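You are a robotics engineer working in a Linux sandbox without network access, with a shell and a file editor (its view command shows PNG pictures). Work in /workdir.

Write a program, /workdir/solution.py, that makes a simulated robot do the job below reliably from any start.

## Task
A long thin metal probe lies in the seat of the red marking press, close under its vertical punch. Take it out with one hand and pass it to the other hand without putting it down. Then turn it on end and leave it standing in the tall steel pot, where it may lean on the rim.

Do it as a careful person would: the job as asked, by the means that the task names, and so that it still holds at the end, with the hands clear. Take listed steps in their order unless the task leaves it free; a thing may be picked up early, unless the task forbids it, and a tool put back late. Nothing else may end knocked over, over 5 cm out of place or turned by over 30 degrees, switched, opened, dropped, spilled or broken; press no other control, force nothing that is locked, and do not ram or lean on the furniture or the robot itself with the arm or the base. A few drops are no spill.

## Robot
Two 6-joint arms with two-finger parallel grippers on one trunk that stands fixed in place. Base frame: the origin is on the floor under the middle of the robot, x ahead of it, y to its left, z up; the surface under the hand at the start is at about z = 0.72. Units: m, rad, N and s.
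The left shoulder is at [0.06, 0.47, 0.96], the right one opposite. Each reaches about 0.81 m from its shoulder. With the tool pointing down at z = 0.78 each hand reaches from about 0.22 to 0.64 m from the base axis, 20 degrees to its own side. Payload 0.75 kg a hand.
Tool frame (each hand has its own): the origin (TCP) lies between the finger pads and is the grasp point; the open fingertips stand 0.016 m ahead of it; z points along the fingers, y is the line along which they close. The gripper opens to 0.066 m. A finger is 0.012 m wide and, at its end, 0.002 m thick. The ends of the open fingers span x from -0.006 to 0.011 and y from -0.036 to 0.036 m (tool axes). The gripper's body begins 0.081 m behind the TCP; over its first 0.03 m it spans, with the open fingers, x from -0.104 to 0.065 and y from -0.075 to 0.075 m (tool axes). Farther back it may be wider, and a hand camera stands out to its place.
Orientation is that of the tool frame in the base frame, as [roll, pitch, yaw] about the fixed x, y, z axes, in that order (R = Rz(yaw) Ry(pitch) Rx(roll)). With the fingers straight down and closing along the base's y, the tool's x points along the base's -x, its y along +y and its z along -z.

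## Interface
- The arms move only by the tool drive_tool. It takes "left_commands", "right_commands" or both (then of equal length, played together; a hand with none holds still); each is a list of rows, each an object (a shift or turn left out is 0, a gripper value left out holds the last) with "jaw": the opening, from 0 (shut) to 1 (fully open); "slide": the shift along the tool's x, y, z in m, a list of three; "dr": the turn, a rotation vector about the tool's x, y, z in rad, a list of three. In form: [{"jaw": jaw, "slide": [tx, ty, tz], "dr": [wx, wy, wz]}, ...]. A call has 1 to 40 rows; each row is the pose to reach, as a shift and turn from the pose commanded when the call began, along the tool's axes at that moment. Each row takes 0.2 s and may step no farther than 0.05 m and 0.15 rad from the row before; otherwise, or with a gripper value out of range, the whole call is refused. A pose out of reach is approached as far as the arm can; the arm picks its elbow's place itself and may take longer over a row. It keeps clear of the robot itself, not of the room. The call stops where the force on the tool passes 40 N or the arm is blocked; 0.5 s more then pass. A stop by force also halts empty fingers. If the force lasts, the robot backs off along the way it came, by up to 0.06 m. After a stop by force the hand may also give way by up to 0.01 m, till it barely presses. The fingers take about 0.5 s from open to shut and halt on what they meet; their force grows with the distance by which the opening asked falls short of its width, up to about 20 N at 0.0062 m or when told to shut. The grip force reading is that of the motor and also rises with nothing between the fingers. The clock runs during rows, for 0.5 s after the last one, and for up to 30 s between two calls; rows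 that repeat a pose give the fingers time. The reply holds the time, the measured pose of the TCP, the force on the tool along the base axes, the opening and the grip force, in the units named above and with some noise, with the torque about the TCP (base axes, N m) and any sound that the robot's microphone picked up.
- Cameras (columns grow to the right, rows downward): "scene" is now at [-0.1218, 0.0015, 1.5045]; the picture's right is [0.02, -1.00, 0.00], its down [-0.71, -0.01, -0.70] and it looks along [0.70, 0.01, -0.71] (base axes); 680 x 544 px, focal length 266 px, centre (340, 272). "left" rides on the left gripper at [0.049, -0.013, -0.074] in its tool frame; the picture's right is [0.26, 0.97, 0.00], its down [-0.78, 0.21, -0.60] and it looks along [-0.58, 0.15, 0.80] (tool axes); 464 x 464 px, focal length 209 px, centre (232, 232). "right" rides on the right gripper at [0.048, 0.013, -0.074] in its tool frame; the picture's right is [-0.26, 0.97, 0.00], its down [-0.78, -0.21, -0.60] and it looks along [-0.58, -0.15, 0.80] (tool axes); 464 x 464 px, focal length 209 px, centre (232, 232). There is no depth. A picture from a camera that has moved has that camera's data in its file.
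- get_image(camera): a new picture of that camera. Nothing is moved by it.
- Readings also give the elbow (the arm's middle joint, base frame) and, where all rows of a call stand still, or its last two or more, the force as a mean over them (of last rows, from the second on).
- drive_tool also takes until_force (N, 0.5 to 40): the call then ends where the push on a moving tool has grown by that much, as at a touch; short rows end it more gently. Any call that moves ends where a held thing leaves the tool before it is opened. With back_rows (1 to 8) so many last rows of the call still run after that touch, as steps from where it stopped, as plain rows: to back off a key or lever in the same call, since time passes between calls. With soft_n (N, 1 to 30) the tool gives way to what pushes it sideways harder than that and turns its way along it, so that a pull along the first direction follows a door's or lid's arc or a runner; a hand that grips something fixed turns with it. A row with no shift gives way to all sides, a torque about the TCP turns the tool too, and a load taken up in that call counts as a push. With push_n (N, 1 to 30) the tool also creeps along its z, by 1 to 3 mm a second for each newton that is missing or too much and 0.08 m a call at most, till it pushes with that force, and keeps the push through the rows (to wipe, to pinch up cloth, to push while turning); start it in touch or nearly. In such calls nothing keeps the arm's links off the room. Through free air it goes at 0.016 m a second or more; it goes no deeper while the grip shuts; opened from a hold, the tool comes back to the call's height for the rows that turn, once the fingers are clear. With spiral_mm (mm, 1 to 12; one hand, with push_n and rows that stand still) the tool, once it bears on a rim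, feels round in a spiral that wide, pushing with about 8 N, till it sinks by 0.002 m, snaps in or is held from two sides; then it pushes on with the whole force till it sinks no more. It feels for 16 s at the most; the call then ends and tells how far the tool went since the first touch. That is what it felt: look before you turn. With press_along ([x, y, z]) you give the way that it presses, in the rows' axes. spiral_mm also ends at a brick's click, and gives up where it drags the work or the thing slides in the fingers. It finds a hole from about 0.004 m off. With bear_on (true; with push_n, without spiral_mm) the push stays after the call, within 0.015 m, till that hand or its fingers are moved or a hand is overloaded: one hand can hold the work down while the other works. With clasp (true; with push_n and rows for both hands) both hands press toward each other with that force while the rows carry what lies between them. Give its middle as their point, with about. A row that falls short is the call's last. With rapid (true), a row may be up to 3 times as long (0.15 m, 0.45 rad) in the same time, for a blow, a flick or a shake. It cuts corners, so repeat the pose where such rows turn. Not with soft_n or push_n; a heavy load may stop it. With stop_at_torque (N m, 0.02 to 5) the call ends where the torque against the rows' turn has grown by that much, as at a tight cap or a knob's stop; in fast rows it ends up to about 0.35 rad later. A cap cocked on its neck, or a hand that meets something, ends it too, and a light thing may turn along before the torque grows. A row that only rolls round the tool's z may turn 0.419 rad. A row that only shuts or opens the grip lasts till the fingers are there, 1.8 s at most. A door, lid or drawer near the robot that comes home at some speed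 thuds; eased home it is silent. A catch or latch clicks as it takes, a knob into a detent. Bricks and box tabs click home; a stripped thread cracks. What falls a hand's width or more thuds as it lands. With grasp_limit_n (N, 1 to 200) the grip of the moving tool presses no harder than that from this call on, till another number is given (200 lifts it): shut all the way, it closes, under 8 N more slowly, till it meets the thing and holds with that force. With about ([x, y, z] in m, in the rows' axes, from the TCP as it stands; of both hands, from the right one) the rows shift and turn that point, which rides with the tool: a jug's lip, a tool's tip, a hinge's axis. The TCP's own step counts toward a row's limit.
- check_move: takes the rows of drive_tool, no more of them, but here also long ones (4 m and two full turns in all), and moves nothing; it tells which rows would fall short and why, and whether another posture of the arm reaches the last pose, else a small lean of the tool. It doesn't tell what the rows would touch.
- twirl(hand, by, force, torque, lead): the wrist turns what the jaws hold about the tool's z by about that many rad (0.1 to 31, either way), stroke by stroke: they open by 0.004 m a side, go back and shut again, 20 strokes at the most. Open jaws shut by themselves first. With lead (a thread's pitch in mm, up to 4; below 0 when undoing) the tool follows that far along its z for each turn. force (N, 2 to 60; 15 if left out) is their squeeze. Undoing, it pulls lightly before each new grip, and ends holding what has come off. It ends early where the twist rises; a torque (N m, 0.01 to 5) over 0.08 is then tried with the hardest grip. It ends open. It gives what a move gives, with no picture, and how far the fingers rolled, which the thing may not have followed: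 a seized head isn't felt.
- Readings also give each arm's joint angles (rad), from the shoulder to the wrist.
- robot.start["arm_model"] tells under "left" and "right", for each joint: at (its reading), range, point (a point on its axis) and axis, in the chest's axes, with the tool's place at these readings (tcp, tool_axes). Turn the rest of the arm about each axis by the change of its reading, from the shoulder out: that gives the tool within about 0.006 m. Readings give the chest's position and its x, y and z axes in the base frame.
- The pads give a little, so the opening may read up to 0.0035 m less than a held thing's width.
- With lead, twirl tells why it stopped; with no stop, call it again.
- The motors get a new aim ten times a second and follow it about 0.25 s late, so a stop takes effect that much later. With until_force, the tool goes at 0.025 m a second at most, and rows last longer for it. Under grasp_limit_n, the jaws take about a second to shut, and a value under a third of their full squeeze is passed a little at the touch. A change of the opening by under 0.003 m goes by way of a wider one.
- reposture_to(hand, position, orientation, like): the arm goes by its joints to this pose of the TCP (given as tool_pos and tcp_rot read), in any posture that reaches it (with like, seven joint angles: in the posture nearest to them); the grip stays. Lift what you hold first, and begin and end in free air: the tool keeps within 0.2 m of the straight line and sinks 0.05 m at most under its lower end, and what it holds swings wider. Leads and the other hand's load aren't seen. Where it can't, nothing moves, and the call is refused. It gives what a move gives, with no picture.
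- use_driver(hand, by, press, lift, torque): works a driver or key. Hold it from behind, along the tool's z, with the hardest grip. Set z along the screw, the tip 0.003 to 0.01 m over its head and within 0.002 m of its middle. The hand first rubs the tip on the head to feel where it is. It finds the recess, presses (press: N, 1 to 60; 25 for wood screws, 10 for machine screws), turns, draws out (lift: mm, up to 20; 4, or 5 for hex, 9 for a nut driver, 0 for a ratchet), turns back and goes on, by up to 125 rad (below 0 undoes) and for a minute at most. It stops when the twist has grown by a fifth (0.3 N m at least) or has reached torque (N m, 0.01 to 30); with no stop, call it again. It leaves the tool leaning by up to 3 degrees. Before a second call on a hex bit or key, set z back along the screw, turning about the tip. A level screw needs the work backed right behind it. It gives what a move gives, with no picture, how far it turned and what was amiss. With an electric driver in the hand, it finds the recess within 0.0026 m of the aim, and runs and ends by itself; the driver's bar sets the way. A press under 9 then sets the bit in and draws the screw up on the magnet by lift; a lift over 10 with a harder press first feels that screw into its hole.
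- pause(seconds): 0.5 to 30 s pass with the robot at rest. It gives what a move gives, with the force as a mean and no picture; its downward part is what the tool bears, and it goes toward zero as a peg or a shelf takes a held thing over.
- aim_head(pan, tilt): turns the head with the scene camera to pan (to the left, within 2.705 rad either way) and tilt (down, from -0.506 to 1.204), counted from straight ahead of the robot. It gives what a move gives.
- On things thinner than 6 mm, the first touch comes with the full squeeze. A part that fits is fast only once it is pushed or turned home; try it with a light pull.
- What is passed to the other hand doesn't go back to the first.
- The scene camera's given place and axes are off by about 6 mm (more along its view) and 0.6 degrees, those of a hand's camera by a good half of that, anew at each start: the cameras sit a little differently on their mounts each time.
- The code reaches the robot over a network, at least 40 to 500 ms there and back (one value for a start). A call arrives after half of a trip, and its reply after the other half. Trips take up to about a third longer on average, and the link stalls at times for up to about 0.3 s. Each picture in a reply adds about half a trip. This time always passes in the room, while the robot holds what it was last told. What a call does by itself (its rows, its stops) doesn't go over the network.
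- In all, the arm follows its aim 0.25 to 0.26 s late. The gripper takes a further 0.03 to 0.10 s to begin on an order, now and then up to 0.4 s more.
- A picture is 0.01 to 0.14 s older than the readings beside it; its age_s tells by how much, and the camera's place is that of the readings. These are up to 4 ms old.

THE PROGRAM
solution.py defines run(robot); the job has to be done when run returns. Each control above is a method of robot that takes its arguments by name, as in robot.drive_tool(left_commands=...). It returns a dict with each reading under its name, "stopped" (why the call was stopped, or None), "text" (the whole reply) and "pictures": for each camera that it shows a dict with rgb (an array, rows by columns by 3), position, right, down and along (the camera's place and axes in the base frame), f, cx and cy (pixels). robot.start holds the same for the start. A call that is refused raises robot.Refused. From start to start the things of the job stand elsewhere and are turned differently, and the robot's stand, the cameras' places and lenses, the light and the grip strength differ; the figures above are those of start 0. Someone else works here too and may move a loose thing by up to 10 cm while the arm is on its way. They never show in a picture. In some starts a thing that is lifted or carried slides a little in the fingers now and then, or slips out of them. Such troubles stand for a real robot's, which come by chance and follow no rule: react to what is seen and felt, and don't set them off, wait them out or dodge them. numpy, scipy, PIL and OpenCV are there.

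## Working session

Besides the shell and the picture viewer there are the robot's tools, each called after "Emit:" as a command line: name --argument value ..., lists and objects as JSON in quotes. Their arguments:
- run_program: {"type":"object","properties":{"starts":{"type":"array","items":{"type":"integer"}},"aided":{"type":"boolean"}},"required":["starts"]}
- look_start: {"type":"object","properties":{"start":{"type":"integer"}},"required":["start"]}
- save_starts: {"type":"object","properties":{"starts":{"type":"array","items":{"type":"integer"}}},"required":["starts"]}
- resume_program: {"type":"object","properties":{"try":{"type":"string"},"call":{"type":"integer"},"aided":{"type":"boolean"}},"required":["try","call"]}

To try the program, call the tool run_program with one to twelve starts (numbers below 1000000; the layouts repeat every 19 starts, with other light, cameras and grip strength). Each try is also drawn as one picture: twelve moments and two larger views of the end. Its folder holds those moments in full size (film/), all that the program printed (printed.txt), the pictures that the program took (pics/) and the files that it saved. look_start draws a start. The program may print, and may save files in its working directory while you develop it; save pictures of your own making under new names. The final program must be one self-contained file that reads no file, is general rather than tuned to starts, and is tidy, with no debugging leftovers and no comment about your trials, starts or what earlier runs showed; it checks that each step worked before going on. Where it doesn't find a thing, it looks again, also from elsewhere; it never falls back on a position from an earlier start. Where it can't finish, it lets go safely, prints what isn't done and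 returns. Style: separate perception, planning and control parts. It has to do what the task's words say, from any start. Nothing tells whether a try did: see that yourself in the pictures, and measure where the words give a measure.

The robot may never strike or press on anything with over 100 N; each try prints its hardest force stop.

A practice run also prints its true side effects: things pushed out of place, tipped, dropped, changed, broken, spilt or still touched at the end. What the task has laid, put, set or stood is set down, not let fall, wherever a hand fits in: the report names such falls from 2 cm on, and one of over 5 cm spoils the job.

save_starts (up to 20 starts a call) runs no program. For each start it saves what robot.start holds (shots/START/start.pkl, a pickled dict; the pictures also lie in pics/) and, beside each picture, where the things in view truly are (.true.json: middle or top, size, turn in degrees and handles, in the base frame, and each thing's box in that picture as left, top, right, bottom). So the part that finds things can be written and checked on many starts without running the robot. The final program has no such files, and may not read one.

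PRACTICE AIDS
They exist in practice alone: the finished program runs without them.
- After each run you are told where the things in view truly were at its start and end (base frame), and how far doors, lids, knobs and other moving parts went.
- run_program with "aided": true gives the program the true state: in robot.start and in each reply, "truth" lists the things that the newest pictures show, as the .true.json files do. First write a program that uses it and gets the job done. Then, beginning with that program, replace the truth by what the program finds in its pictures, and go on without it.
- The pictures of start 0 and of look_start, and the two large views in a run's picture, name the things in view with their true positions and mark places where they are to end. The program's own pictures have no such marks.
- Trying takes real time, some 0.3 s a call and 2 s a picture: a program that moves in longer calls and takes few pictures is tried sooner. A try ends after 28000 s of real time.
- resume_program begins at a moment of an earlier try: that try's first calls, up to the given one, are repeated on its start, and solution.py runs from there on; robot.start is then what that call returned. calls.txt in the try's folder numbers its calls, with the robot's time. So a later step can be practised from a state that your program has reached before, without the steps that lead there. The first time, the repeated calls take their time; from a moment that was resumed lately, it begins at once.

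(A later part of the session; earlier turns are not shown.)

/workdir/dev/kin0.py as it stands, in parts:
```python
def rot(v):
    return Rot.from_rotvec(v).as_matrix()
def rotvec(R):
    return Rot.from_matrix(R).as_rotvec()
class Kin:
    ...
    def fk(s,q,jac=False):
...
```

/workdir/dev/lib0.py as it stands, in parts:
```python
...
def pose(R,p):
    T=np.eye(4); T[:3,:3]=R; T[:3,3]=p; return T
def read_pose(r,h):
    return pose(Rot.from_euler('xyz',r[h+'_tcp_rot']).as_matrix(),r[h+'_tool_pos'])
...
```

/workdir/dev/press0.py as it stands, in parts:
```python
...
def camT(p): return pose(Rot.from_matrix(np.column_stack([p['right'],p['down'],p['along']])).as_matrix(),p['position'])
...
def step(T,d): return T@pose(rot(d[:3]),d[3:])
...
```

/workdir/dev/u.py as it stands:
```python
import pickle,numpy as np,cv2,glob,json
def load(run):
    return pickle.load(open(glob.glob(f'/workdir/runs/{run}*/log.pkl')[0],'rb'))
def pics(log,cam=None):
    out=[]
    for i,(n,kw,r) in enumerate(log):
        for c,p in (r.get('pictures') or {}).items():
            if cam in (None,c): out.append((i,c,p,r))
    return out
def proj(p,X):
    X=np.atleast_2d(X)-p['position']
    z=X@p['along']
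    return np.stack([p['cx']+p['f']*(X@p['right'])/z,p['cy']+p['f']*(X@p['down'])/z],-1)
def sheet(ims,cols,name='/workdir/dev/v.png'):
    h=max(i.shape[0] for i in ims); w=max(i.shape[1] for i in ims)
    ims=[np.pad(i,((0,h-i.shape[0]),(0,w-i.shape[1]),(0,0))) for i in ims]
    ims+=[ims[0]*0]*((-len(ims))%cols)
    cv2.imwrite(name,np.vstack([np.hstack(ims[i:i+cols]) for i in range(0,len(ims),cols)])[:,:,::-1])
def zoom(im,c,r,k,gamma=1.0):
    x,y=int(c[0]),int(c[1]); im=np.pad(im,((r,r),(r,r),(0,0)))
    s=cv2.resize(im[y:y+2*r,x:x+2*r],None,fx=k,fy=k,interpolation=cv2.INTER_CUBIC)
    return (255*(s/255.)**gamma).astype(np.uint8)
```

View /workdir/dev/v.png

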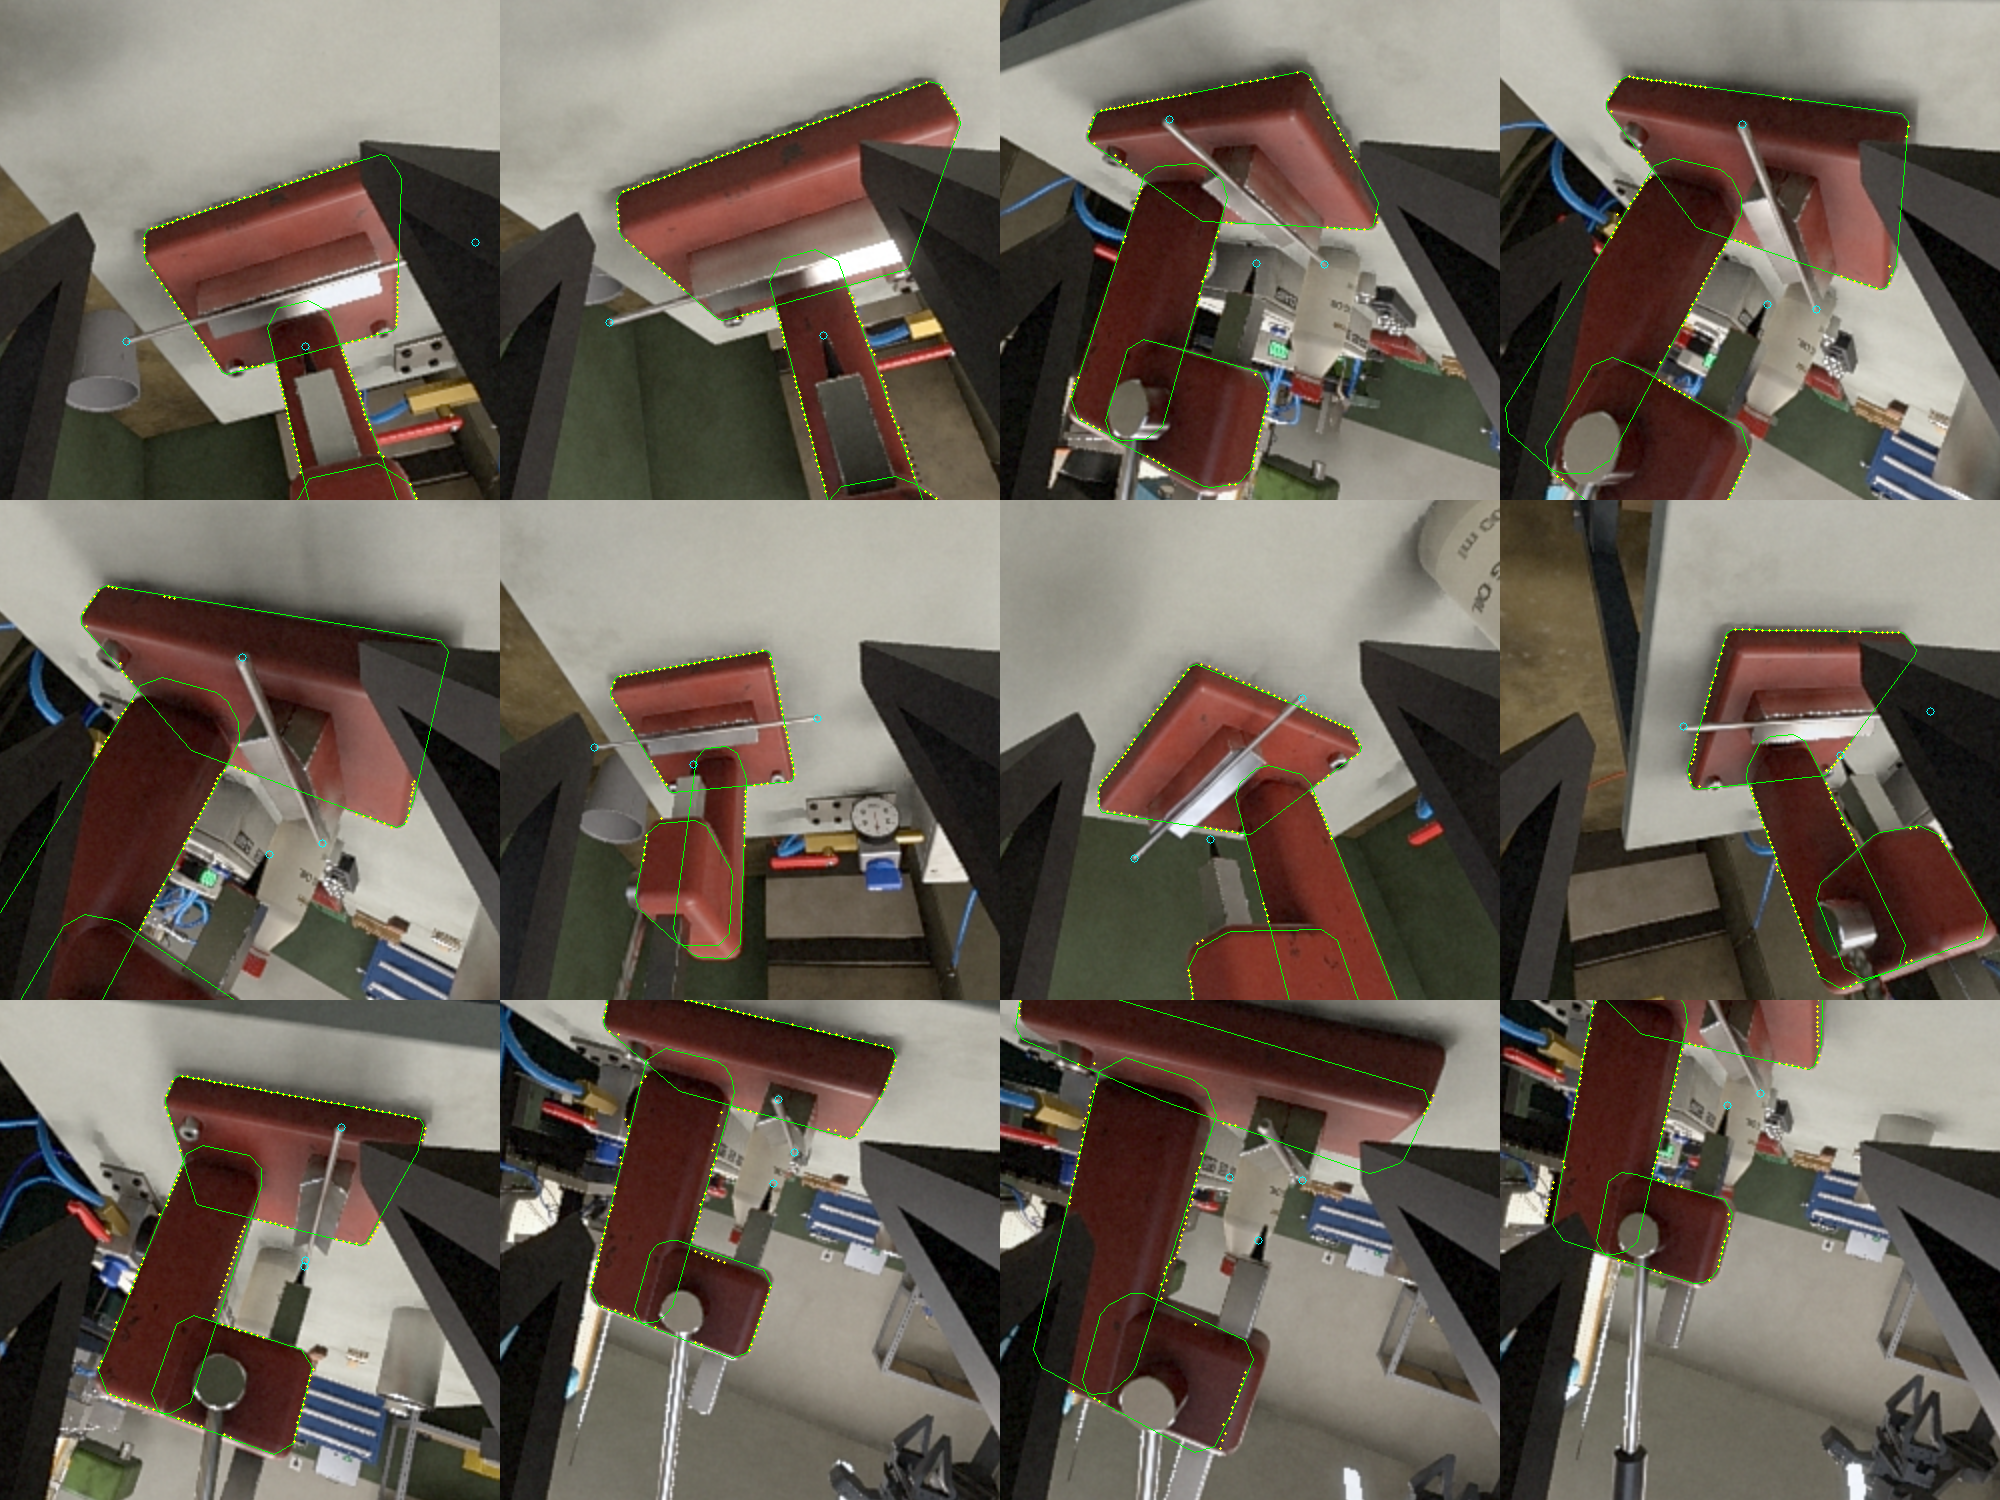

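```bash
cd /workdir/dev; cat > t3.py <<'EOF'
exec(open('press0.py').read())
V=[]
for run,sl in(('002',slice(1,8)),('003',slice(1,12))):
    L=load(run)
    for i,c,p,r in pics(L,'right')[sl]: V.append((p,L[i-1][2]))
K=Kin(L[0][2],'right'); m,Ts=pickle.load(open('fitm.pkl','rb'))
W=pose(np.eye(3),[0.63,-0.185,0.762])
D=[(np.array(r['right_joint angles'])[Kin.J],np.linalg.inv(read_pose(r,'right'))@camT(p),W@np.linalg.inv(T)) for k,((p,r),T) in enumerate(zip(V,Ts)) if k not in(14,15)]
print(np.round(D[0][1],4))
def grav(q):
    T,J=K.fk(q,True); c=T[:3,3]-0.1*T[:3,2]
    Jc=J[:3]+np.cross(J[3:].T,c-T[:3,3]).T
    return -Jc[2]
for mode in (0,1,2):
  def res(x):
    o=[]
    for q,X,C in D:
        g=grav(q)
        dq=x[:6]+(mode>=1)*x[12:18]*g/np.array([1,.4,.4,.1,.1,.1])+(mode>=2)*x[18:24]*np.tanh(g/0.01)
        F=K.fk(q+dq)@pose(rot(x[6:9]),x[9:12])@X
        Ft=F@np.linalg.inv(X); Ct=C@np.linalg.inv(X)
        o+=list(np.degrees(rotvec(F[:3,:3]@C[:3,:3].T)))+list((Ft-Ct)[:3,3]*1e3/3)
    return np.r_[o,x[6:9]/0.02,x[9:12]/0.004,x[12:]/0.1]
  s=least_squares(res,np.zeros(24)); x=s.x
  print(mode,'off',np.round(np.degrees(x[:6]),1),'mount',np.round(np.degrees(x[6:9]),1),np.round(x[9:12]*1e3,1),np.round(np.degrees(x[12:]),1))
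  R=s.fun[:6*len(D)].reshape(-1,6)*[1,1,1,3,3,3]; print(np.round(R.std(0),2))
  if mode==0: print(np.round(R,1))
EOF
python3 t3.py
```

```text
[[-0.2551 -0.7755 -0.5775  0.0486]
 [ 0.9669 -0.2036 -0.1536  0.0132]
 [ 0.0015 -0.5976  0.8018 -0.0749]
 [ 0.      0.      0.      1.    ]]
0 off [-1.7 -0.3  0.7  4.6 -0.8 -0.4] mount [-0.2 -0.4 -0. ] [-0.3 -3.   1.1] [0. 0. 0. 0. 0. 0. 0. 0. 0. 0. 0. 0.]
[0.29 0.58 0.41 1.36 1.68 3.2 ]
[[ 0.2  1.2  0.2  2.2 -1.8  6.6]
 [ 0.1  0.4 -0.4 -0.4  0.1  3. ]
 [-0.1  0.   0.1 -1.  -1.2  0.3]
 [-0.5 -1.6 -0.6  0.5  4.5 -5. ]
 [ 0.3 -0.2 -0.5 -0.9  1.3 -4.2]
 [ 0.   0.1  0.4  0.2 -1.5 -1. ]
 [-0.3  0.   0.4  0.2 -1.1  0.3]
 [ 0.4  0.6  0.2  2.  -0.9  3.1]
 [ 0.2  0.5  1.  -0.6 -2.2  3.3]
 [-0.   0.6 -0.3 -0.6  0.   3. ]
 [ 0.3 -0.3  0.   1.4 -1.  -3.9]
 [ 0.3 -0.4 -0.3 -0.7  2.  -2.6]
 [ 0.6 -0.2 -0.4 -2.1  1.7 -2.9]
 [-0.4  0.  -0.2 -0.9 -0.4  0.4]
 [ 0.2  0.1  0.2  3.2  1.3 -1.9]
 [ 0.3  0.  -0.3 -0.7 -0.3  1.7]]
1 off [-1.7 -0.6  0.4  4.6 -0.8 -0.3] mount [-0.2 -0.3 -0. ] [-0.1 -3.1  1.2] [-0.   0.3  0.5  0.  -0.3 -0.   0.   0.   0.   0.   0.   0. ]
[0.28 0.62 0.42 1.38 1.68 3.08]
2 off [-1.7 -0.7  0.2  4.6 -0.7 -0.4] mount [-0.2 -0.2 -0. ] [ 0.2 -3.1  1.3] [ 0.   0.3  0.9  0.7  0.6 -0.  -0.   0.   0.  -0.3 -0.4 -0. ]
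[0.28 0.6  0.46 1.33 1.61 3.03]
```

```bash
mkdir -p /workdir/src; cd /workdir/src; cat > 00_head.py <<'EOF'
"""Take the probe out of the marking press, pass it from hand to hand, and stand it in the pot."""
import itertools

import cv2
import numpy as np
from scipy import ndimage
from scipy.optimize import least_squares
from scipy.spatial.transform import Rotation

BENCH_Z = 0.72
UP = np.array([0.0, 0.0, 1.0])


# ======================================================================================
# Geometry
# ======================================================================================

def unit(v):
    v = np.asarray(v, float)
    return v / np.linalg.norm(v, axis=-1, keepdims=True)


def rot(vector):
    return cv2.Rodrigues(np.asarray(vector, float))[0]


def rotvec(R):
    return Rotation.from_matrix(R).as_rotvec()


def pose(R=np.eye(3), p=(0, 0, 0)):
    T = np.eye(4)
    T[:3, :3], T[:3, 3] = R, p
    return T


def inverse(T):
    return pose(T[:3, :3].T, -T[:3, :3].T @ T[:3, 3])


def apply(T, points):
    return np.asarray(points) @ T[:3, :3].T + T[:3, 3]


def shifted(T, shift):
    return pose(T[:3, :3], T[:3, 3] + shift)


def step_pose(step):
    """The pose given by a rotation vector and a shift."""
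    return pose(rot(step[:3]), step[3:])


def pose_step(T):
    return np.r_[rotvec(T[:3, :3]), T[:3, 3]]


def frame(z, x_hint):
    z = unit(z)
    x = unit(np.asarray(x_hint) - z * np.dot(x_hint, z))
    return np.column_stack([x, np.cross(z, x), z])


def angle_about(axis, a, b):
    """The turn about the axis that takes direction a toward direction b."""
    return np.arctan2(axis @ np.cross(a, b), a @ b - (a @ axis) * (b @ axis))


class Kinematics:
    """One arm's six joints as screw axes in the base frame."""

    JOINTS = [0, 1, 3, 4, 5, 6]

    def __init__(self, start, hand):
        model = {key: np.array(value) for key, value in start["arm_model"][hand].items()}
        chest = pose(np.array(start["chest axes"]).T, start["chest position"])
        self.at, self.range = model["at"][self.JOINTS], model["range"][self.JOINTS]
        self.points = apply(chest, model["point"][self.JOINTS])
        self.axes = unit(model["axis"][self.JOINTS] @ chest[:3, :3].T)
        self.tool = chest @ pose(rot(rotvec(model["tool_axes"].T)), model["tcp"])
        self.shoulder = self.points[1]

    def forward(self, q):
        T = np.eye(4)
        for axis, point, turn in zip(self.axes, self.points, q - self.at):
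            R = rot(axis * turn)
            T = T @ pose(R, point - R @ point)
        return T @ self.tool

    def solve(self, T):
        """The joints for a tool pose, with the elbow up and the wrist bent forward, or None."""
        axes = self.axes
        upper, fore = self.points[2] - self.shoulder, self.points[4] - self.points[2]
        wrist = apply(T @ inverse(self.tool), self.points[4]) - self.shoulder
        cosine = (wrist @ wrist - upper @ upper - fore @ fore) / (
            2 * np.linalg.norm(upper) * np.linalg.norm(fore))
        if abs(cosine) > 1:
            return None
        waist = angle_about(axes[0], upper + fore, wrist)
        elbow = np.arccos(cosine) - angle_about(axes[2], upper, fore)
        lift = angle_about(axes[1], upper + rot(axes[2] * elbow) @ fore, rot(-axes[0] * waist) @ wrist)
        arm = rot(axes[0] * waist) @ rot(axes[1] * lift) @ rot(axes[2] * elbow)
        hand = arm.T @ T[:3, :3] @ self.tool[:3, :3].T
        pointing = hand @ axes[5]
        along = np.sign(axes[3] @ fore) * np.sign(axes[5] @ self.tool[:3, 2])
        bend = np.arccos(np.clip(along * axes[3] @ pointing, -1, 1)) - self.at[4]
        roll = angle_about(axes[3], rot(axes[4] * bend) @ axes[5], pointing)
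        twist = angle_about(axes[5], axes[4], (rot(axes[3] * roll) @ rot(axes[4] * bend)).T @ hand @ axes[4])
        q = self.at + [waist, lift, elbow, roll, bend, twist]
        return (q + np.pi) % (2 * np.pi) - np.pi

    def margin(self, q):
        """How far (rad) the joints are from their limits, a straight elbow and a straight wrist."""
        if q is None:
            return -1.0
        return min(np.min(q - self.range[:, 0]), np.min(self.range[:, 1] - q), q[2] - 0.3, q[4] - 0.1)


EOF
cd ../dev; cat > t4.py <<'EOF'
exec(open('../src/00_head.py').read())
import pickle,time
for s in (0,3,7):
  st=pickle.load(open(f'../shots/{s}/start.pkl','rb'))
  for h in('left','right'):
    K=Kinematics(st,h); rng=np.random.default_rng(0); e=[]
    t=time.time()
    for _ in range(300):
        q=rng.uniform([-1,-.3,.5,-2.5,.2,-2.9],[1.4,1,2,2.5,2,2.9]); q2=K.solve(K.forward(q)); e.append(np.abs(q2-q).max() if q2 is not None else 9)
    print(s,h,np.percentile(e,[50,90,100]),(time.time()-t)/300)
EOF
python3 t4.py
```

```text
0 left [0.00040104 0.00088237 0.00438419] 0.0002608211835225423
0 right [0.00017114 0.00037385 0.00103009] 0.0002553232510884603
3 left [0.00047106 0.00095565 0.00182718] 0.0002578465143839518
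3 right [0.00029951 0.00063435 0.00110059] 0.0002561608950297038
7 left [0.00035904 0.00070326 0.00251993] 0.00025618950525919596
7 right [0.00013855 0.00030762 0.00075029] 0.0002525711059570312
```

```bash
cd /workdir/dev; cat > logger.py <<'EOF'


# ---- development only
import pickle as _pickle
_run = run
class _Logged:
    def __init__(s, robot):
        s._r = robot; s.start = robot.start; s.Refused = robot.Refused; s.log = [('start', {}, robot.start)]
    def __getattr__(s, name):
        f = getattr(s._r, name)
        def call(**kw):
            r = f(**kw); s.log.append((name, kw, r))
            if r.get('stopped'): print('   [stopped]', len(s.log)-1, r.get('time'), r['stopped'])
            return r
        return call
def run(robot):
    L = _Logged(robot)
    try:
        _run(L)
    finally:
        _pickle.dump(L.log, open('log.pkl', 'wb'))
EOF
cat > e3.py <<'EOF'
class Arm:
    def __init__(s, robot, hand):
        s.robot, s.hand = robot, hand; s.kin = Kinematics(robot.start, hand); s.take(robot.start); s.aim = s.read
        p = robot.start['pictures'][hand]
        s.mount = inverse(s.read) @ pose(rot(rotvec(np.column_stack([p['right'], p['down'], p['along']]))), p['position'])
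    def take(s, r):
        s.q = np.array(r[s.hand + '_joint angles'])[Kinematics.JOINTS]
        s.read = pose(Rotation.from_euler('xyz', r[s.hand + '_tcp_rot']).as_matrix(), r[s.hand + '_tool_pos'])
    def go(s, T):
        q0 = s.kin.solve(s.aim); q1 = s.kin.solve(T)
        if s.kin.margin(q1) < 0: print('unreachable', s.hand, q1); return False
        P = [s.kin.forward(q0 + (q1 - q0) * t) for t in np.linspace(0, 1, 21)]
        d = np.array([pose_step(inverse(a) @ b) for a, b in zip(P, P[1:])])
        n = int(np.ceil(max(20 * np.linalg.norm(d[:, :3], axis=1).max() / 0.11, 20 * np.linalg.norm(d[:, 3:], axis=1).max() / 0.035, np.abs(q1 - q0).max() / 0.15, 1)))
        P = [s.kin.forward(q0 + (q1 - q0) * k / n) for k in list(range(1, n + 1)) + [n]]
        for i in range(0, len(P), 20):
            D = [pose_step(inverse(s.aim) @ p) for p in P[i:i + 20]]
            r = s.robot.drive_tool(**{s.hand + '_commands': [dict(dr=d[:3].tolist(), slide=d[3:].tolist()) for d in D]})
            s.aim = P[i:i + 20][-1]; s.take(r)
        print(s.hand, 'q', np.round(s.q, 2), 'dq', np.round(q1 - q0, 2), 'lag', np.round((q1 - s.q) * 1e3))
        return True
    def view(s, eye, target, roll):
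        z = unit(target - eye); y = unit(UP - z * z[2]); R = np.column_stack([np.cross(y, z), y, z]) @ rot([0, 0, roll])
        return pose(R, eye) @ inverse(s.mount)
def grasp_frame(W, theta, phi):
    u, v, w = W[:3, :3].T
    return frame(np.cos(theta) * v + np.sin(theta) * (np.sin(phi) * u - np.cos(phi) * w), v)
def run(robot):
    tr = {t['name']: t for t in robot.start['truth']}
    R, L = Arm(robot, 'right'), Arm(robot, 'left')
    down = frame([0, 0, -1], [-1, 0, 0])
    L.go(pose(down, [0.30, 0.50, 1.05])); R.go(pose(down, [0.28, -0.60, 1.05]))
    robot.aim_head(pan=0.0, tilt=0.85)
    r = robot.get_image(camera='scene'); tr.update({t['name']: t for t in r['truth']})
    W = pose(rot([0, 0, np.radians(tr['metal probe']['yaw'] + 90)]), tr['metal probe']['centre'])
    mid = apply(W, [0.02, 0, 0.04]); pot = np.array(tr['steel pot']['centre'])
    def look(A, T):
        if A.go(T): robot.get_image(camera=A.hand)
    def best(A, Ts):
        return max(Ts, key=lambda T: A.kin.margin(A.kin.solve(T)))
    for e, rolls in (([-0.22, 0.03, 0.26], [0, .4]), ([-0.2, -0.15, 0.25], [-.5, -.9, .5, .9])):
        look(R, best(R, [R.view(apply(W, e), mid, a) for a in rolls]))
    for phi in np.radians(np.arange(0, 60, 5)):
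        G = pose(grasp_frame(W, np.radians(35), phi), apply(W, [0, -0.08, 0]))
        if R.kin.margin(R.kin.solve(G)) > 0.3: break
    print('phi', np.degrees(phi))
    for back, up in ((0.10, 0.08), (0.07, 0.03), (0.045, 0.02)):
        look(R, shifted(G, -G[:3, 2] * back + UP * up))
    R.go(shifted(G, -G[:3, 2] * 0.1 + UP * 0.1))
    R.go(pose(down, [0.28, -0.60, 1.05]))
    for e, rolls in (([0.36, 0.05, 1.12], [0]), ([0.42, -0.02, 1.1], [.8]), ([0.40, 0.1, 1.1], [-.8])):
        look(L, best(L, [L.view(np.array(e), mid, a) for a in rolls]))
    out = unit((pot - L.kin.shoulder) * [1, 1, 0])
    for h, back in ((1.03, 0.05), (0.93, 0.02)):
        for tilt in np.radians(np.arange(0, 70, 5)):
            T = pose(frame(out * np.sin(tilt) - UP * np.cos(tilt), -out), pot * [1, 1, 0] + UP * h - out * back)
            if L.kin.margin(L.kin.solve(T)) > 0.2: break
        look(L, T)
EOF
cat ../src/00_head.py e3.py logger.py > ../solution.py
cat > fake.py <<'EOF'
# offline dry run: ideal robot, checks reach and prints the lowest points
import pickle,json,sys,numpy as np
from scipy.spatial.transform import Rotation as Ro
class Fake:
    Refused=RuntimeError
    def __init__(s,k,G):
        s.start=pickle.load(open(f'/workdir/shots/{k}/start.pkl','rb')); s.G=G
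        s.start['truth']=json.load(open(f'/workdir/shots/{k}/pics/000_scene.true.json'))['things']
        s.K={h:G['Kinematics'](s.start,h) for h in('left','right')}
        s.T={h:G['pose'](Ro.from_euler('xyz',s.start[h+'_tcp_rot']).as_matrix(),s.start[h+'_tool_pos']) for h in s.K}; s.trace=[]
    def drive_tool(s,**kw):
        r={'stopped':None}
        for h in s.K:
            T0=s.T[h]
            for row in kw.get(h+'_commands',[]):
                s.T[h]=T0@s.G['pose'](s.G['rot'](row['dr']),row['slide']); s.trace.append((h,s.T[h]))
            r[h+'_joint angles']=np.insert(s.K[h].solve(s.T[h]),2,0); r[h+'_tool_pos']=s.T[h][:3,3]; r[h+'_tcp_rot']=Ro.from_matrix(s.T[h][:3,:3]).as_euler('xyz')
        return r
    def aim_head(s,**k): return {}
    def get_image(s,**k): return {'truth':s.start['truth']}
if __name__=='__main__':
    G={}; exec(open('../src/00_head.py').read()+open('e3.py').read(),G)
    for k in map(int,sys.argv[1:]):
        print('==',k); F=Fake(k,G); G['run'](F)
EOF
python3 fake.py 0 3 4 11 | cut -d l -f1-2 | sed 's/lag.*//'; python3 fake.py $(seq 0 18) | grep -E "==|unre|phi" | tr '\n' ' '
```

```text
== 0
left q [-0.13 -0.39  1.99 -0.    1.54 -0.13] dq [-1.02 -0.62  0.74  0.   -0.13 -1.02] 
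right q [-0.53 -0.34  1.95 -0.    1.53 -0.53] dq [-1.15 -0.58  0.56  0.    0.02 -1.15] 
right q [0.64 0.36 1.46 0.02 1.   0.79] dq [ 1.17  0.7  -0.49  0.02 -0.53  1.33] 
right q [ 0.23  0.26  1.65  0.44  1.08 -0.45] dq [-0.41 -0.1   0.19  0.43  0.08 -1.24] 
phi 55.0
right q [-0.09  0.65  1.75  1.65  1.04 -0.26] dq [-0.32  0.39  0.1   1.21 -0.04  0.19] 
right q [-0.04  0.83  1.66  1.75  1.01 -0.37] dq [ 0.06  0.18 -0.09  0.1  -0.03 -0.1 ] 
right q [ 0.01  0.9   1.59  1.79  0.99 -0.37] dq [ 0.05  0.07 -0.07  0.04 -0.03 -0.  ] 
right q [-0.09  0.6   1.75  1.62  1.04 -0.21] dq [-0.1  -0.3   0.17 -0.16  0.05  0.16] 
right q [-0.53 -0.34  1.95 -0.    1.53 -0.53] dq [-0.44 -0.95  0.2  -1.62  0.49 -0.32] 
unreachable 
unreachable 
left q [0.66 0.54 0.96 0.53 1.34 0.1 ] dq [ 0.79  0.93 -1.03  0.53 -0.2   0.23] 
left q [ 0.72  0.56  0.85  0.    1.73 -0.  ] dq [ 0.06  0.02 -0.11 -0.53  0.39 -0.1 ] 
left q [ 0.72  0.69  0.96  0.    1.49 -0.  ] dq [ 0.    0.13  0.11  0.   -0.24  0.  ] 
== 3
left q [-0.12 -0.39  1.99 -0.    1.54 -0.13] dq [-1.03 -0.67  0.65  0.    0.01 -1.03] 
right q [-0.53 -0.34  1.95 -0.    1.53 -0.53] dq [ 0.22 -0.39  0.26 -0.    0.09  0.22] 
unreachable right None
right q [0.57 0.28 1.62 0.   0.81 0.86] dq [ 1.1   0.62 -0.33  0.   -0.72  1.39] 
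phi 0.0
right q [0.05 0.36 1.97 1.57 0.59 1.09] dq [-0.52  0.08  0.35  1.57 -0.22  0.23] 
right q [0.09 0.56 1.91 1.82 0.58 0.82] dq [ 0.04  0.21 -0.06  0.25 -0.01 -0.26] 
right q [0.12 0.66 1.83 1.88 0.56 0.78] dq [ 0.03  0.1  -0.08  0.06 -0.01 -0.04] 
right q [0.05 0.31 1.96 1.48 0.59 1.19] dq [-0.07 -0.35  0.13 -0.4   0.03  0.41] 
right q [-0.53 -0.34  1.95 -0.    1.53 -0.53] dq [-0.58 -0.65 -0.   -1.48  0.94 -1.73] 
left q [ 0.94  0.79  0.36 -0.07  1.71 -0.06] dq [ 1.07  1.17 -1.64 -0.07  0.17  0.06] 
unreachable 
left q [0.66 0.52 1.01 0.56 1.28 0.03] dq [-0.29 -0.27  0.65  0.63 -0.43  0.09] 
left q [ 0.37  0.81  0.5  -0.    1.31 -0.  ] dq [-0.29  0.29 -0.5  -0.56  0.04 -0.03] 
left q [ 0.37  0.94  0.58 -0.    1.1  -0.  ] dq [-0.    0.14  0.08  0.   -0.22 -0.  ] 
== 4
left q [-0.12 -0.39  1.99 -0.    1.54 -0.12] dq [-1.08 -0.96  1.18  0.   -0.23 -1.08] 
right q [-0.53 -0.34  1.95 -0.    1.53 -0.53] dq [-1.18 -0.21  0.44 -0.   -0.23 -1.18] 
right q [ 0.19 -0.03  1.96 -0.07  1.03  0.08] dq [ 0.72  0.31  0.01 -0.07 -0.5   0.62] 
right q [-0.41  0.18  1.77  0.44  1.31 -1.04] dq [-0.6   0.2  -0.19  0.51  0.29 -1.13] 
phi 55.0
right q [-0.65  0.76  1.52  1.23  1.45 -0.19] dq [-0.24  0.59 -0.25  0.79  0.14  0.85] 
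right q [-0.59  0.9   1.5   1.29  1.38 -0.29] dq [ 0.06  0.13 -0.02  0.06 -0.08 -0.1 ] 
right q [-0.54  0.94  1.49  1.33  1.34 -0.31] dq [ 0.05  0.04 -0.01  0.04 -0.04 -0.02] 
right q [-0.65  0.72  1.52  1.23  1.47 -0.15] dq [-0.11 -0.22  0.03 -0.1   0.13  0.16] 
right q [-0.53 -0.34  1.95 -0.    1.53 -0.53] dq [ 0.12 -1.06  0.43 -1.23  0.06 -0.38] 
left q [ 0.95  0.64  0.63  0.06  1.48 -0.41] dq [ 1.08  1.02 -1.37  0.06 -0.05 -0.29] 
unreachable 
left q [ 0.66  0.6   0.87  0.7   1.43 -0.28] dq [-0.29 -0.04  0.25  0.64 -0.05  0.13] 
left q [ 0.82  0.01  1.66  0.    1.47 -0.  ] dq [ 0.16 -0.59  0.79 -0.7   0.04  0.28] 
left q [ 0.82  0.18  1.78  0.    1.18 -0.  ] dq [-0.    0.18  0.12 -0.   -0.29 -0.  ] 
== 11
left q [-0.12 -0.39  1.99 -0.    1.54 -0.13] dq [-1.18 -0.74  1.   -0.   -0.27 -1.19] 
right q [-0.53 -0.34  1.95 -0.    1.53 -0.53] dq [-1.09 -0.31  0.47  0.   -0.17 -1.09] 
right q [0.28 0.29 1.56 0.15 0.99 0.38] dq [ 0.81  0.63 -0.39  0.15 -0.53  0.91] 
right q [-0.12  0.4   1.44  0.45  1.29 -0.74] dq [-0.4   0.11 -0.13  0.3   0.3  -1.12] 
phi 55.0
right q [-0.38  0.87  1.3   1.36  1.27 -0.02] dq [-0.26  0.47 -0.14  0.92 -0.02  0.72] 
right q [-0.32  1.01  1.23  1.42  1.22 -0.09] dq [ 0.05  0.15 -0.07  0.06 -0.06 -0.07] 
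right q [-0.28  1.07  1.18  1.45  1.18 -0.09] dq [ 0.04  0.06 -0.06  0.03 -0.03  0.  ] 
right q [-0.38  0.83  1.3   1.35  1.28  0.02] dq [-0.1  -0.25  0.12 -0.09  0.1   0.11] 
right q [-0.53 -0.34  1.95 -0.    1.53 -0.53] dq [-0.15 -1.17  0.65 -1.35  0.25 -0.55] 
left q [ 0.95  0.67  0.57 -0.04  1.53 -0.16] dq [ 1.08  1.05 -1.42 -0.04 -0.01 -0.03] 
unreachable 
left q [ 0.66  0.51  1.01  0.63  1.26 -0.1 ] dq [-0.29 -0.15  0.44  0.67 -0.27  0.06] 
left q [ 0.75  0.38  1.15  0.    1.61 -0.  ] dq [ 0.09 -0.14  0.14 -0.63  0.35  0.1 ] 
left q [ 0.75  0.52  1.25  0.    1.37 -0.  ] dq [ 0.    0.15  0.1  -0.   -0.24  0.  ] 
== 0 phi 55.0 unreachable left None unreachable left None == 1 phi 55.0 unreachable left None == 2 phi 55.0 unreachable left None == 3 unreachable right None phi 0.0 unreachable left None == 4 phi 55.0 unreachable left None == 5 phi 55.0 unreachable left None == 6 unreachable right None phi 0.0 unreachable left None == 7 phi 55.0 unreachable left None == 8 phi 55.0 unreachable left None == 9 phi 55.0 unreachable left None == 10 phi 55.0 unreachable left None unreachable left None == 11 phi 55.0 unreachable left None == 12 phi 55.0 unreachable left None == 13 phi 55.0 unreachable left None == 14 phi 55.0 unreachable left None == 15 phi 55.0 unreachable left None unreachable left None == 16 phi 55.0 unreachable left None == 17 phi 55.0 unreachable left None == 18 phi 55.0 unreachable left None unreachable left None 
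```

```bash
cd /workdir/dev; cat > t5.py <<'EOF'
exec(open('../src/00_head.py').read()+open('e3.py').read())
import pickle
st=pickle.load(open(f'../shots/0/start.pkl','rb')); K=Kinematics(st,'right')
np.set_printoptions(linewidth=200,suppress=True)
for c,yaw in(((.68,-.235),0),((.68,-.335),0),((.63,-.385),0),((.58,-.435),0),((.63,-.185),0),((.668,-.223),-45)):
    W=pose(rot([0,0,np.radians(yaw)]),[*c,.762]); print(c)
    for th in(35,45,55,65):
        o=''
        for ph in(0,15,25,35,45):
            q=K.solve(pose(grasp_frame(W,np.radians(th),np.radians(ph)),apply(W,[0,-.08,0])))
            o+=f' | {ph}: '+('   --     ' if q is None else f'{q[1]:.2f} {q[2]:.2f} {q[4]:.2f}')
        print('  ',th,o)
EOF
python3 t5.py
```

```text
(0.68, -0.235)
   35  | 0:    --      | 15: 1.35 0.54 1.26 | 25: 1.24 0.79 1.12 | 35: 1.19 0.94 1.03 | 45: 1.17 1.05 0.98
   45  | 0:    --      | 15: 1.23 0.70 1.13 | 25: 1.13 0.94 0.95 | 35: 1.08 1.10 0.83 | 45: 1.06 1.21 0.77
   55  | 0:    --      | 15: 1.16 0.78 1.03 | 25: 1.05 1.03 0.80 | 35: 1.00 1.20 0.63 | 45: 0.98 1.32 0.55
   65  | 0:    --      | 15: 1.11 0.81 0.97 | 25: 1.01 1.07 0.68 | 35: 0.95 1.25 0.45 | 45: 0.93 1.38 0.33
(0.68, -0.335)
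   35  | 0:    --      | 15:    --      | 25: 1.30 0.66 1.29 | 35: 1.24 0.84 1.19 | 45: 1.21 0.96 1.13
   45  | 0:    --      | 15: 1.27 0.61 1.28 | 25: 1.16 0.88 1.10 | 35: 1.10 1.05 0.98 | 45: 1.08 1.16 0.92
   55  | 0:    --      | 15: 1.17 0.76 1.14 | 25: 1.06 1.01 0.92 | 35: 1.01 1.18 0.77 | 45: 0.99 1.31 0.70
   65  | 0:    --      | 15: 1.09 0.84 1.03 | 25: 0.99 1.10 0.77 | 35: 0.94 1.28 0.57 | 45: 0.92 1.41 0.48
(0.63, -0.385)
   35  | 0: 1.35 0.53 1.61 | 15: 1.19 0.89 1.38 | 25: 1.13 1.04 1.28 | 35: 1.10 1.15 1.22 | 45: 1.09 1.23 1.19
   45  | 0: 1.24 0.67 1.49 | 15: 1.07 1.03 1.21 | 25: 1.02 1.19 1.09 | 35: 0.98 1.31 1.01 | 45: 0.98 1.40 0.98
   55  | 0: 1.15 0.77 1.39 | 15: 0.98 1.13 1.06 | 25: 0.92 1.31 0.90 | 35: 0.89 1.44 0.80 | 45: 0.89 1.54 0.77
   65  | 0: 1.09 0.83 1.31 | 15: 0.92 1.21 0.92 | 25: 0.85 1.39 0.72 | 35: 0.82 1.53 0.58 | 45: 0.82 1.64 0.56
(0.58, -0.435)
   35  | 0: 1.16 0.92 1.55 | 15: 1.07 1.14 1.39 | 25: 1.04 1.25 1.31 | 35: 1.02 1.33 1.27 | 45: 1.02 1.40 1.25
   45  | 0: 1.07 1.02 1.43 | 15: 0.97 1.26 1.21 | 25: 0.93 1.39 1.11 | 35: 0.91 1.49 1.06 | 45: 0.91 1.56 1.05
   55  | 0: 0.99 1.10 1.31 | 15: 0.88 1.37 1.04 | 25: 0.83 1.50 0.91 | 35: 0.81 1.62 0.85 | 45: 0.82 1.70 0.85
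   65  | 0: 0.93 1.17 1.20 | 15: 0.80 1.45 0.88 | 25: 0.76 1.60 0.71 | 35: 0.74 1.72 0.63 | 45: 0.75 1.81 0.65
(0.63, -0.185)
   35  | 0: 1.22 0.81 1.26 | 15: 1.10 1.07 1.06 | 25: 1.06 1.20 0.97 | 35: 1.03 1.30 0.92 | 45: 1.03 1.37 0.90
   45  | 0: 1.16 0.82 1.21 | 15: 1.03 1.13 0.93 | 25: 0.97 1.28 0.79 | 35: 0.95 1.40 0.71 | 45: 0.94 1.48 0.70
   55  | 0: 1.13 0.80 1.18 | 15: 0.97 1.16 0.82 | 25: 0.91 1.33 0.63 | 35: 0.88 1.46 0.51 | 45: 0.88 1.56 0.49
   65  | 0: 1.13 0.75 1.20 | 15: 0.94 1.16 0.77 | 25: 0.88 1.34 0.51 | 35: 0.84 1.49 0.31 | 45: 0.84 1.60 0.28
(0.668, -0.223)
   35  | 0: 0.84 1.66 0.54 | 15: 0.82 1.74 0.47 | 25: 0.82 1.78 0.50 | 35: 0.83 1.80 0.58 | 45: 0.86 1.82 0.69
   45  | 0: 0.81 1.59 0.41 | 15: 0.78 1.69 0.23 | 25: 0.78 1.73 0.25 | 35: 0.79 1.76 0.38 | 45: 0.83 1.78 0.54
   55  | 0: 0.81 1.49 0.43 | 15: 0.77 1.59 0.14 | 25: 0.77 1.65 0.08 | 35: 0.78 1.69 0.27 | 45: 0.82 1.71 0.46
   65  | 0: 0.84 1.34 0.61 | 15: 0.79 1.47 0.38 | 25: 0.79 1.53 0.31 | 35: 0.80 1.57 0.38 | 45: 0.84 1.60 0.52
```

```bash
cd /workdir/dev; python3 - <<'EOF'
s=open('e3.py').read()
s=s.replace("np.radians(35), phi","np.radians(50), phi").replace("> 0.3: break","> 0.12: break").replace("np.arange(0, 60, 5)","np.arange(10, 40, 5)")
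s=s.replace("""    for e, rolls in (([-0.22, 0.03, 0.26], [0, .4]), ([-0.2, -0.15, 0.25], [-.5, -.9, .5, .9])):
        look(R, best(R, [R.view(apply(W, e), mid, a) for a in rolls]))""",
"""    f = unit((mid - R.kin.shoulder) * [1, 1, 0]); l = np.cross(UP, f)
    for b, side, up, roll in ((0.26, 0.02, 0.22, 0.4), (0.22, -0.12, 0.2, -0.7)):
        look(R, R.view(mid - f * b + l * side + UP * up, mid, roll))""")
s=s.replace("(([0.36, 0.05, 1.12], [0]), ([0.42, -0.02, 1.1], [.8]), ([0.40, 0.1, 1.1], [-.8]))","(([0.33, 0.10, 1.10], [0.6]), ([0.36, 0.08, 1.08], [-.4]), ([0.42, 0.10, 1.08], [-1.4]))")
s=s.replace("((0.10, 0.08), (0.07, 0.03), (0.045, 0.02))","((0.10, 0.08), (0.08, 0.02), (0.05, 0.01))")
open('e3.py','w').write(s)
EOF
python3 fake.py 0 3 4 | sed 's/lag.*//'; python3 fake.py $(seq 0 18) | grep -E "==|unre|phi" | tr '\n' ' '; cat ../src/00_head.py e3.py logger.py > ../solution.py
```

```text
== 0
left q [-0.13 -0.39  1.99 -0.    1.54 -0.13] dq [-1.02 -0.62  0.74  0.   -0.13 -1.02] 
right q [-0.53 -0.34  1.95 -0.    1.53 -0.53] dq [-1.15 -0.58  0.56  0.    0.02 -1.15] 
right q [ 0.39  0.21  1.67  0.28  1.   -0.07] dq [ 0.92  0.55 -0.28  0.28 -0.53  0.46] 
right q [ 0.31  0.24  1.75 -0.18  0.63 -1.3 ] dq [-0.07  0.03  0.08 -0.46 -0.37 -1.23] 
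phi 10.0
right q [0.02 0.71 1.13 0.75 1.22 1.29] dq [-0.29  0.47 -0.62  0.93  0.59  2.59] 
right q [0.05 0.83 1.18 0.8  1.09 1.18] dq [ 0.02  0.12  0.05  0.05 -0.13 -0.11] 
right q [0.08 0.9  1.15 0.82 1.03 1.17] dq [ 0.04  0.08 -0.03  0.02 -0.05 -0.01] 
right q [0.02 0.69 1.1  0.74 1.26 1.33] dq [-0.06 -0.21 -0.05 -0.09  0.23  0.16] 
right q [-0.53 -0.34  1.95 -0.    1.53 -0.53] dq [-0.56 -1.03  0.86 -0.74  0.27 -1.86] 
left q [ 1.08  0.4   1.16 -0.48  1.34 -0.29] dq [ 1.2   0.79 -0.84 -0.48 -0.19 -0.16] 
left q [0.83 0.47 1.07 0.22 1.23 0.08] dq [-0.25  0.07 -0.08  0.69 -0.11  0.36] 
left q [0.56 0.52 1.22 0.98 1.11 0.16] dq [-0.26  0.05  0.15  0.77 -0.12  0.09] 
left q [ 0.72  0.56  0.85  0.    1.73 -0.  ] dq [ 0.16  0.04 -0.37 -0.98  0.62 -0.16] 
left q [ 0.72  0.69  0.96  0.    1.49 -0.  ] dq [ 0.    0.13  0.11  0.   -0.24  0.  ] 
== 3
left q [-0.12 -0.39  1.99 -0.    1.54 -0.13] dq [-1.03 -0.67  0.65  0.    0.01 -1.03] 
right q [-0.53 -0.34  1.95 -0.    1.53 -0.53] dq [ 0.22 -0.39  0.26 -0.    0.09  0.22] 
right q [ 0.3   0.24  1.63  0.27  1.01 -0.07] dq [ 0.83  0.58 -0.32  0.27 -0.51  0.47] 
right q [ 0.22  0.27  1.71 -0.18  0.64 -1.3 ] dq [-0.07  0.03  0.08 -0.45 -0.37 -1.23] 
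phi 35.0
right q [ 0.43  0.26  2.06 -1.86  0.2  -1.95] dq [ 0.21 -0.01  0.35 -1.68 -0.45 -0.65] 
right q [ 0.42  0.48  2.03 -2.49  0.3  -1.31] dq [-0.01  0.22 -0.03 -0.63  0.1   0.64] 
right q [ 0.41  0.6   1.92 -2.56  0.31 -1.25] dq [-0.01  0.12 -0.1  -0.07  0.01  0.06] 
right q [ 0.43  0.22  2.04 -1.54  0.19 -2.28] dq [ 0.02 -0.39  0.12  1.02 -0.13 -1.03] 
right q [-0.53 -0.34  1.95 -0.    1.53 -0.53] dq [-0.96 -0.56 -0.09  1.54  1.34  1.74] 
left q [ 1.08  0.37  1.2  -0.5   1.26 -0.28] dq [ 1.21  0.75 -0.79 -0.5  -0.27 -0.16] 
left q [0.82 0.45 1.12 0.23 1.16 0.02] dq [-0.26  0.08 -0.09  0.73 -0.1   0.3 ] 
left q [0.56 0.52 1.24 1.04 1.08 0.07] dq [-0.27  0.07  0.13  0.81 -0.08  0.05] 
left q [ 0.37  0.81  0.5  -0.    1.31 -0.  ] dq [-0.18  0.29 -0.74 -1.04  0.23 -0.07] 
left q [ 0.37  0.94  0.58 -0.    1.1  -0.  ] dq [-0.    0.14  0.08  0.   -0.22 -0.  ] 
== 4
left q [-0.12 -0.39  1.99 -0.    1.54 -0.12] dq [-1.08 -0.96  1.18  0.   -0.23 -1.08] 
right q [-0.53 -0.34  1.95 -0.    1.53 -0.53] dq [-1.18 -0.21  0.44 -0.   -0.23 -1.18] 
right q [-0.02 -0.14  2.11  0.3   0.93 -0.13] dq [ 0.51  0.2   0.15  0.3  -0.6   0.41] 
right q [-0.12 -0.1   2.19 -0.16  0.52 -1.34] dq [-0.1   0.04  0.08 -0.46 -0.41 -1.22] 
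phi 10.0
right q [-0.46  0.74  1.09  0.69  1.54  0.95] dq [-0.34  0.83 -1.1   0.85  1.02  2.29] 
right q [-0.44  0.83  1.18  0.71  1.39  0.84] dq [ 0.02  0.09  0.09  0.02 -0.16 -0.1 ] 
right q [-0.4   0.87  1.22  0.73  1.31  0.82] dq [ 0.04  0.04  0.04  0.02 -0.08 -0.03] 
right q [-0.46  0.72  1.05  0.69  1.59  0.98] dq [-0.06 -0.15 -0.16 -0.04  0.28  0.16] 
right q [-0.53 -0.34  1.95 -0.    1.53 -0.53] dq [-0.07 -1.06  0.9  -0.69 -0.06 -1.51] 
left q [ 1.08  0.25  1.39 -0.41  0.98 -0.54] dq [ 1.21  0.63 -0.6  -0.41 -0.56 -0.42] 
left q [ 0.82  0.46  1.09  0.41  1.19 -0.39] dq [-0.27  0.22 -0.3   0.81  0.21  0.16] 
left q [ 0.56  0.67  1.    1.12  1.38 -0.12] dq [-0.26  0.2  -0.09  0.71  0.19  0.27] 
left q [ 0.82  0.01  1.66  0.    1.47 -0.  ] dq [ 0.26 -0.66  0.66 -1.12  0.09  0.11] 
left q [ 0.82  0.18  1.78  0.    1.18 -0.  ] dq [-0.    0.18  0.12 -0.   -0.29 -0.  ] 
== 0 phi 10.0 == 1 phi 10.0 == 2 phi 25.0 == 3 phi 35.0 == 4 phi 10.0 == 5 phi 10.0 == 6 phi 35.0 == 7 phi 10.0 == 8 phi 25.0 == 9 phi 29.999999999999996 == 10 phi 10.0 == 11 phi 29.999999999999996 == 12 phi 10.0 == 13 phi 25.0 == 14 phi 25.0 == 15 phi 10.0 == 16 phi 29.999999999999996 == 17 phi 25.0 == 18 phi 10.0 
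```

```bash
cd /workdir/dev; sed -i 's/q\[2\] - 0.3, q\[4\] - 0.1)/q[2] - 0.3, q[4] - 0.25)/' ../src/00_head.py; python3 - <<'EOF'
s=open('e3.py').read()
a=s.index("    for phi in np.radians"); b=s.index("    print('phi'")
s=s[:a]+"""    def score(a):
        G = pose(grasp_frame(W, *a), apply(W, [0, -0.08, 0]))
        return min(0.15, *[R.kin.margin(R.kin.solve(shifted(G, -G[:3, 2] * b))) for b in (0, 0.1)]) - 0.05 * a[1] - 0.05 * abs(a[0] - 0.78)
    th, phi = max(itertools.product(np.radians(np.arange(30, 60, 5)), np.radians(np.arange(0, 40, 5))), key=score)
    G = pose(grasp_frame(W, th, phi), apply(W, [0, -0.08, 0]))
"""+s[b:].replace("np.degrees(phi))","np.degrees([th, phi]).round())")
open('e3.py','w').write(s)
EOF
python3 fake.py $(seq 0 18) | grep -E "==|unre|phi" | tr '\n' ' '; cat ../src/00_head.py e3.py logger.py > ../solution.py
```

```text
== 0 phi [45. 10.] == 1 phi [50. 10.] == 2 phi [50. 30.] == 3 phi [45.  0.] == 4 phi [45.  0.] == 5 phi [50. 10.] == 6 phi [45.  0.] == 7 phi [45.  0.] == 8 phi [50. 30.] == 9 phi [55. 25.] == 10 phi [45. 10.] == 11 phi [55. 25.] == 12 phi [45.  0.] == 13 phi [50. 30.] == 14 phi [50. 30.] == 15 phi [45. 10.] == 16 phi [55. 25.] == 17 phi [50. 30.] == 18 phi [45. 10.] 
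```

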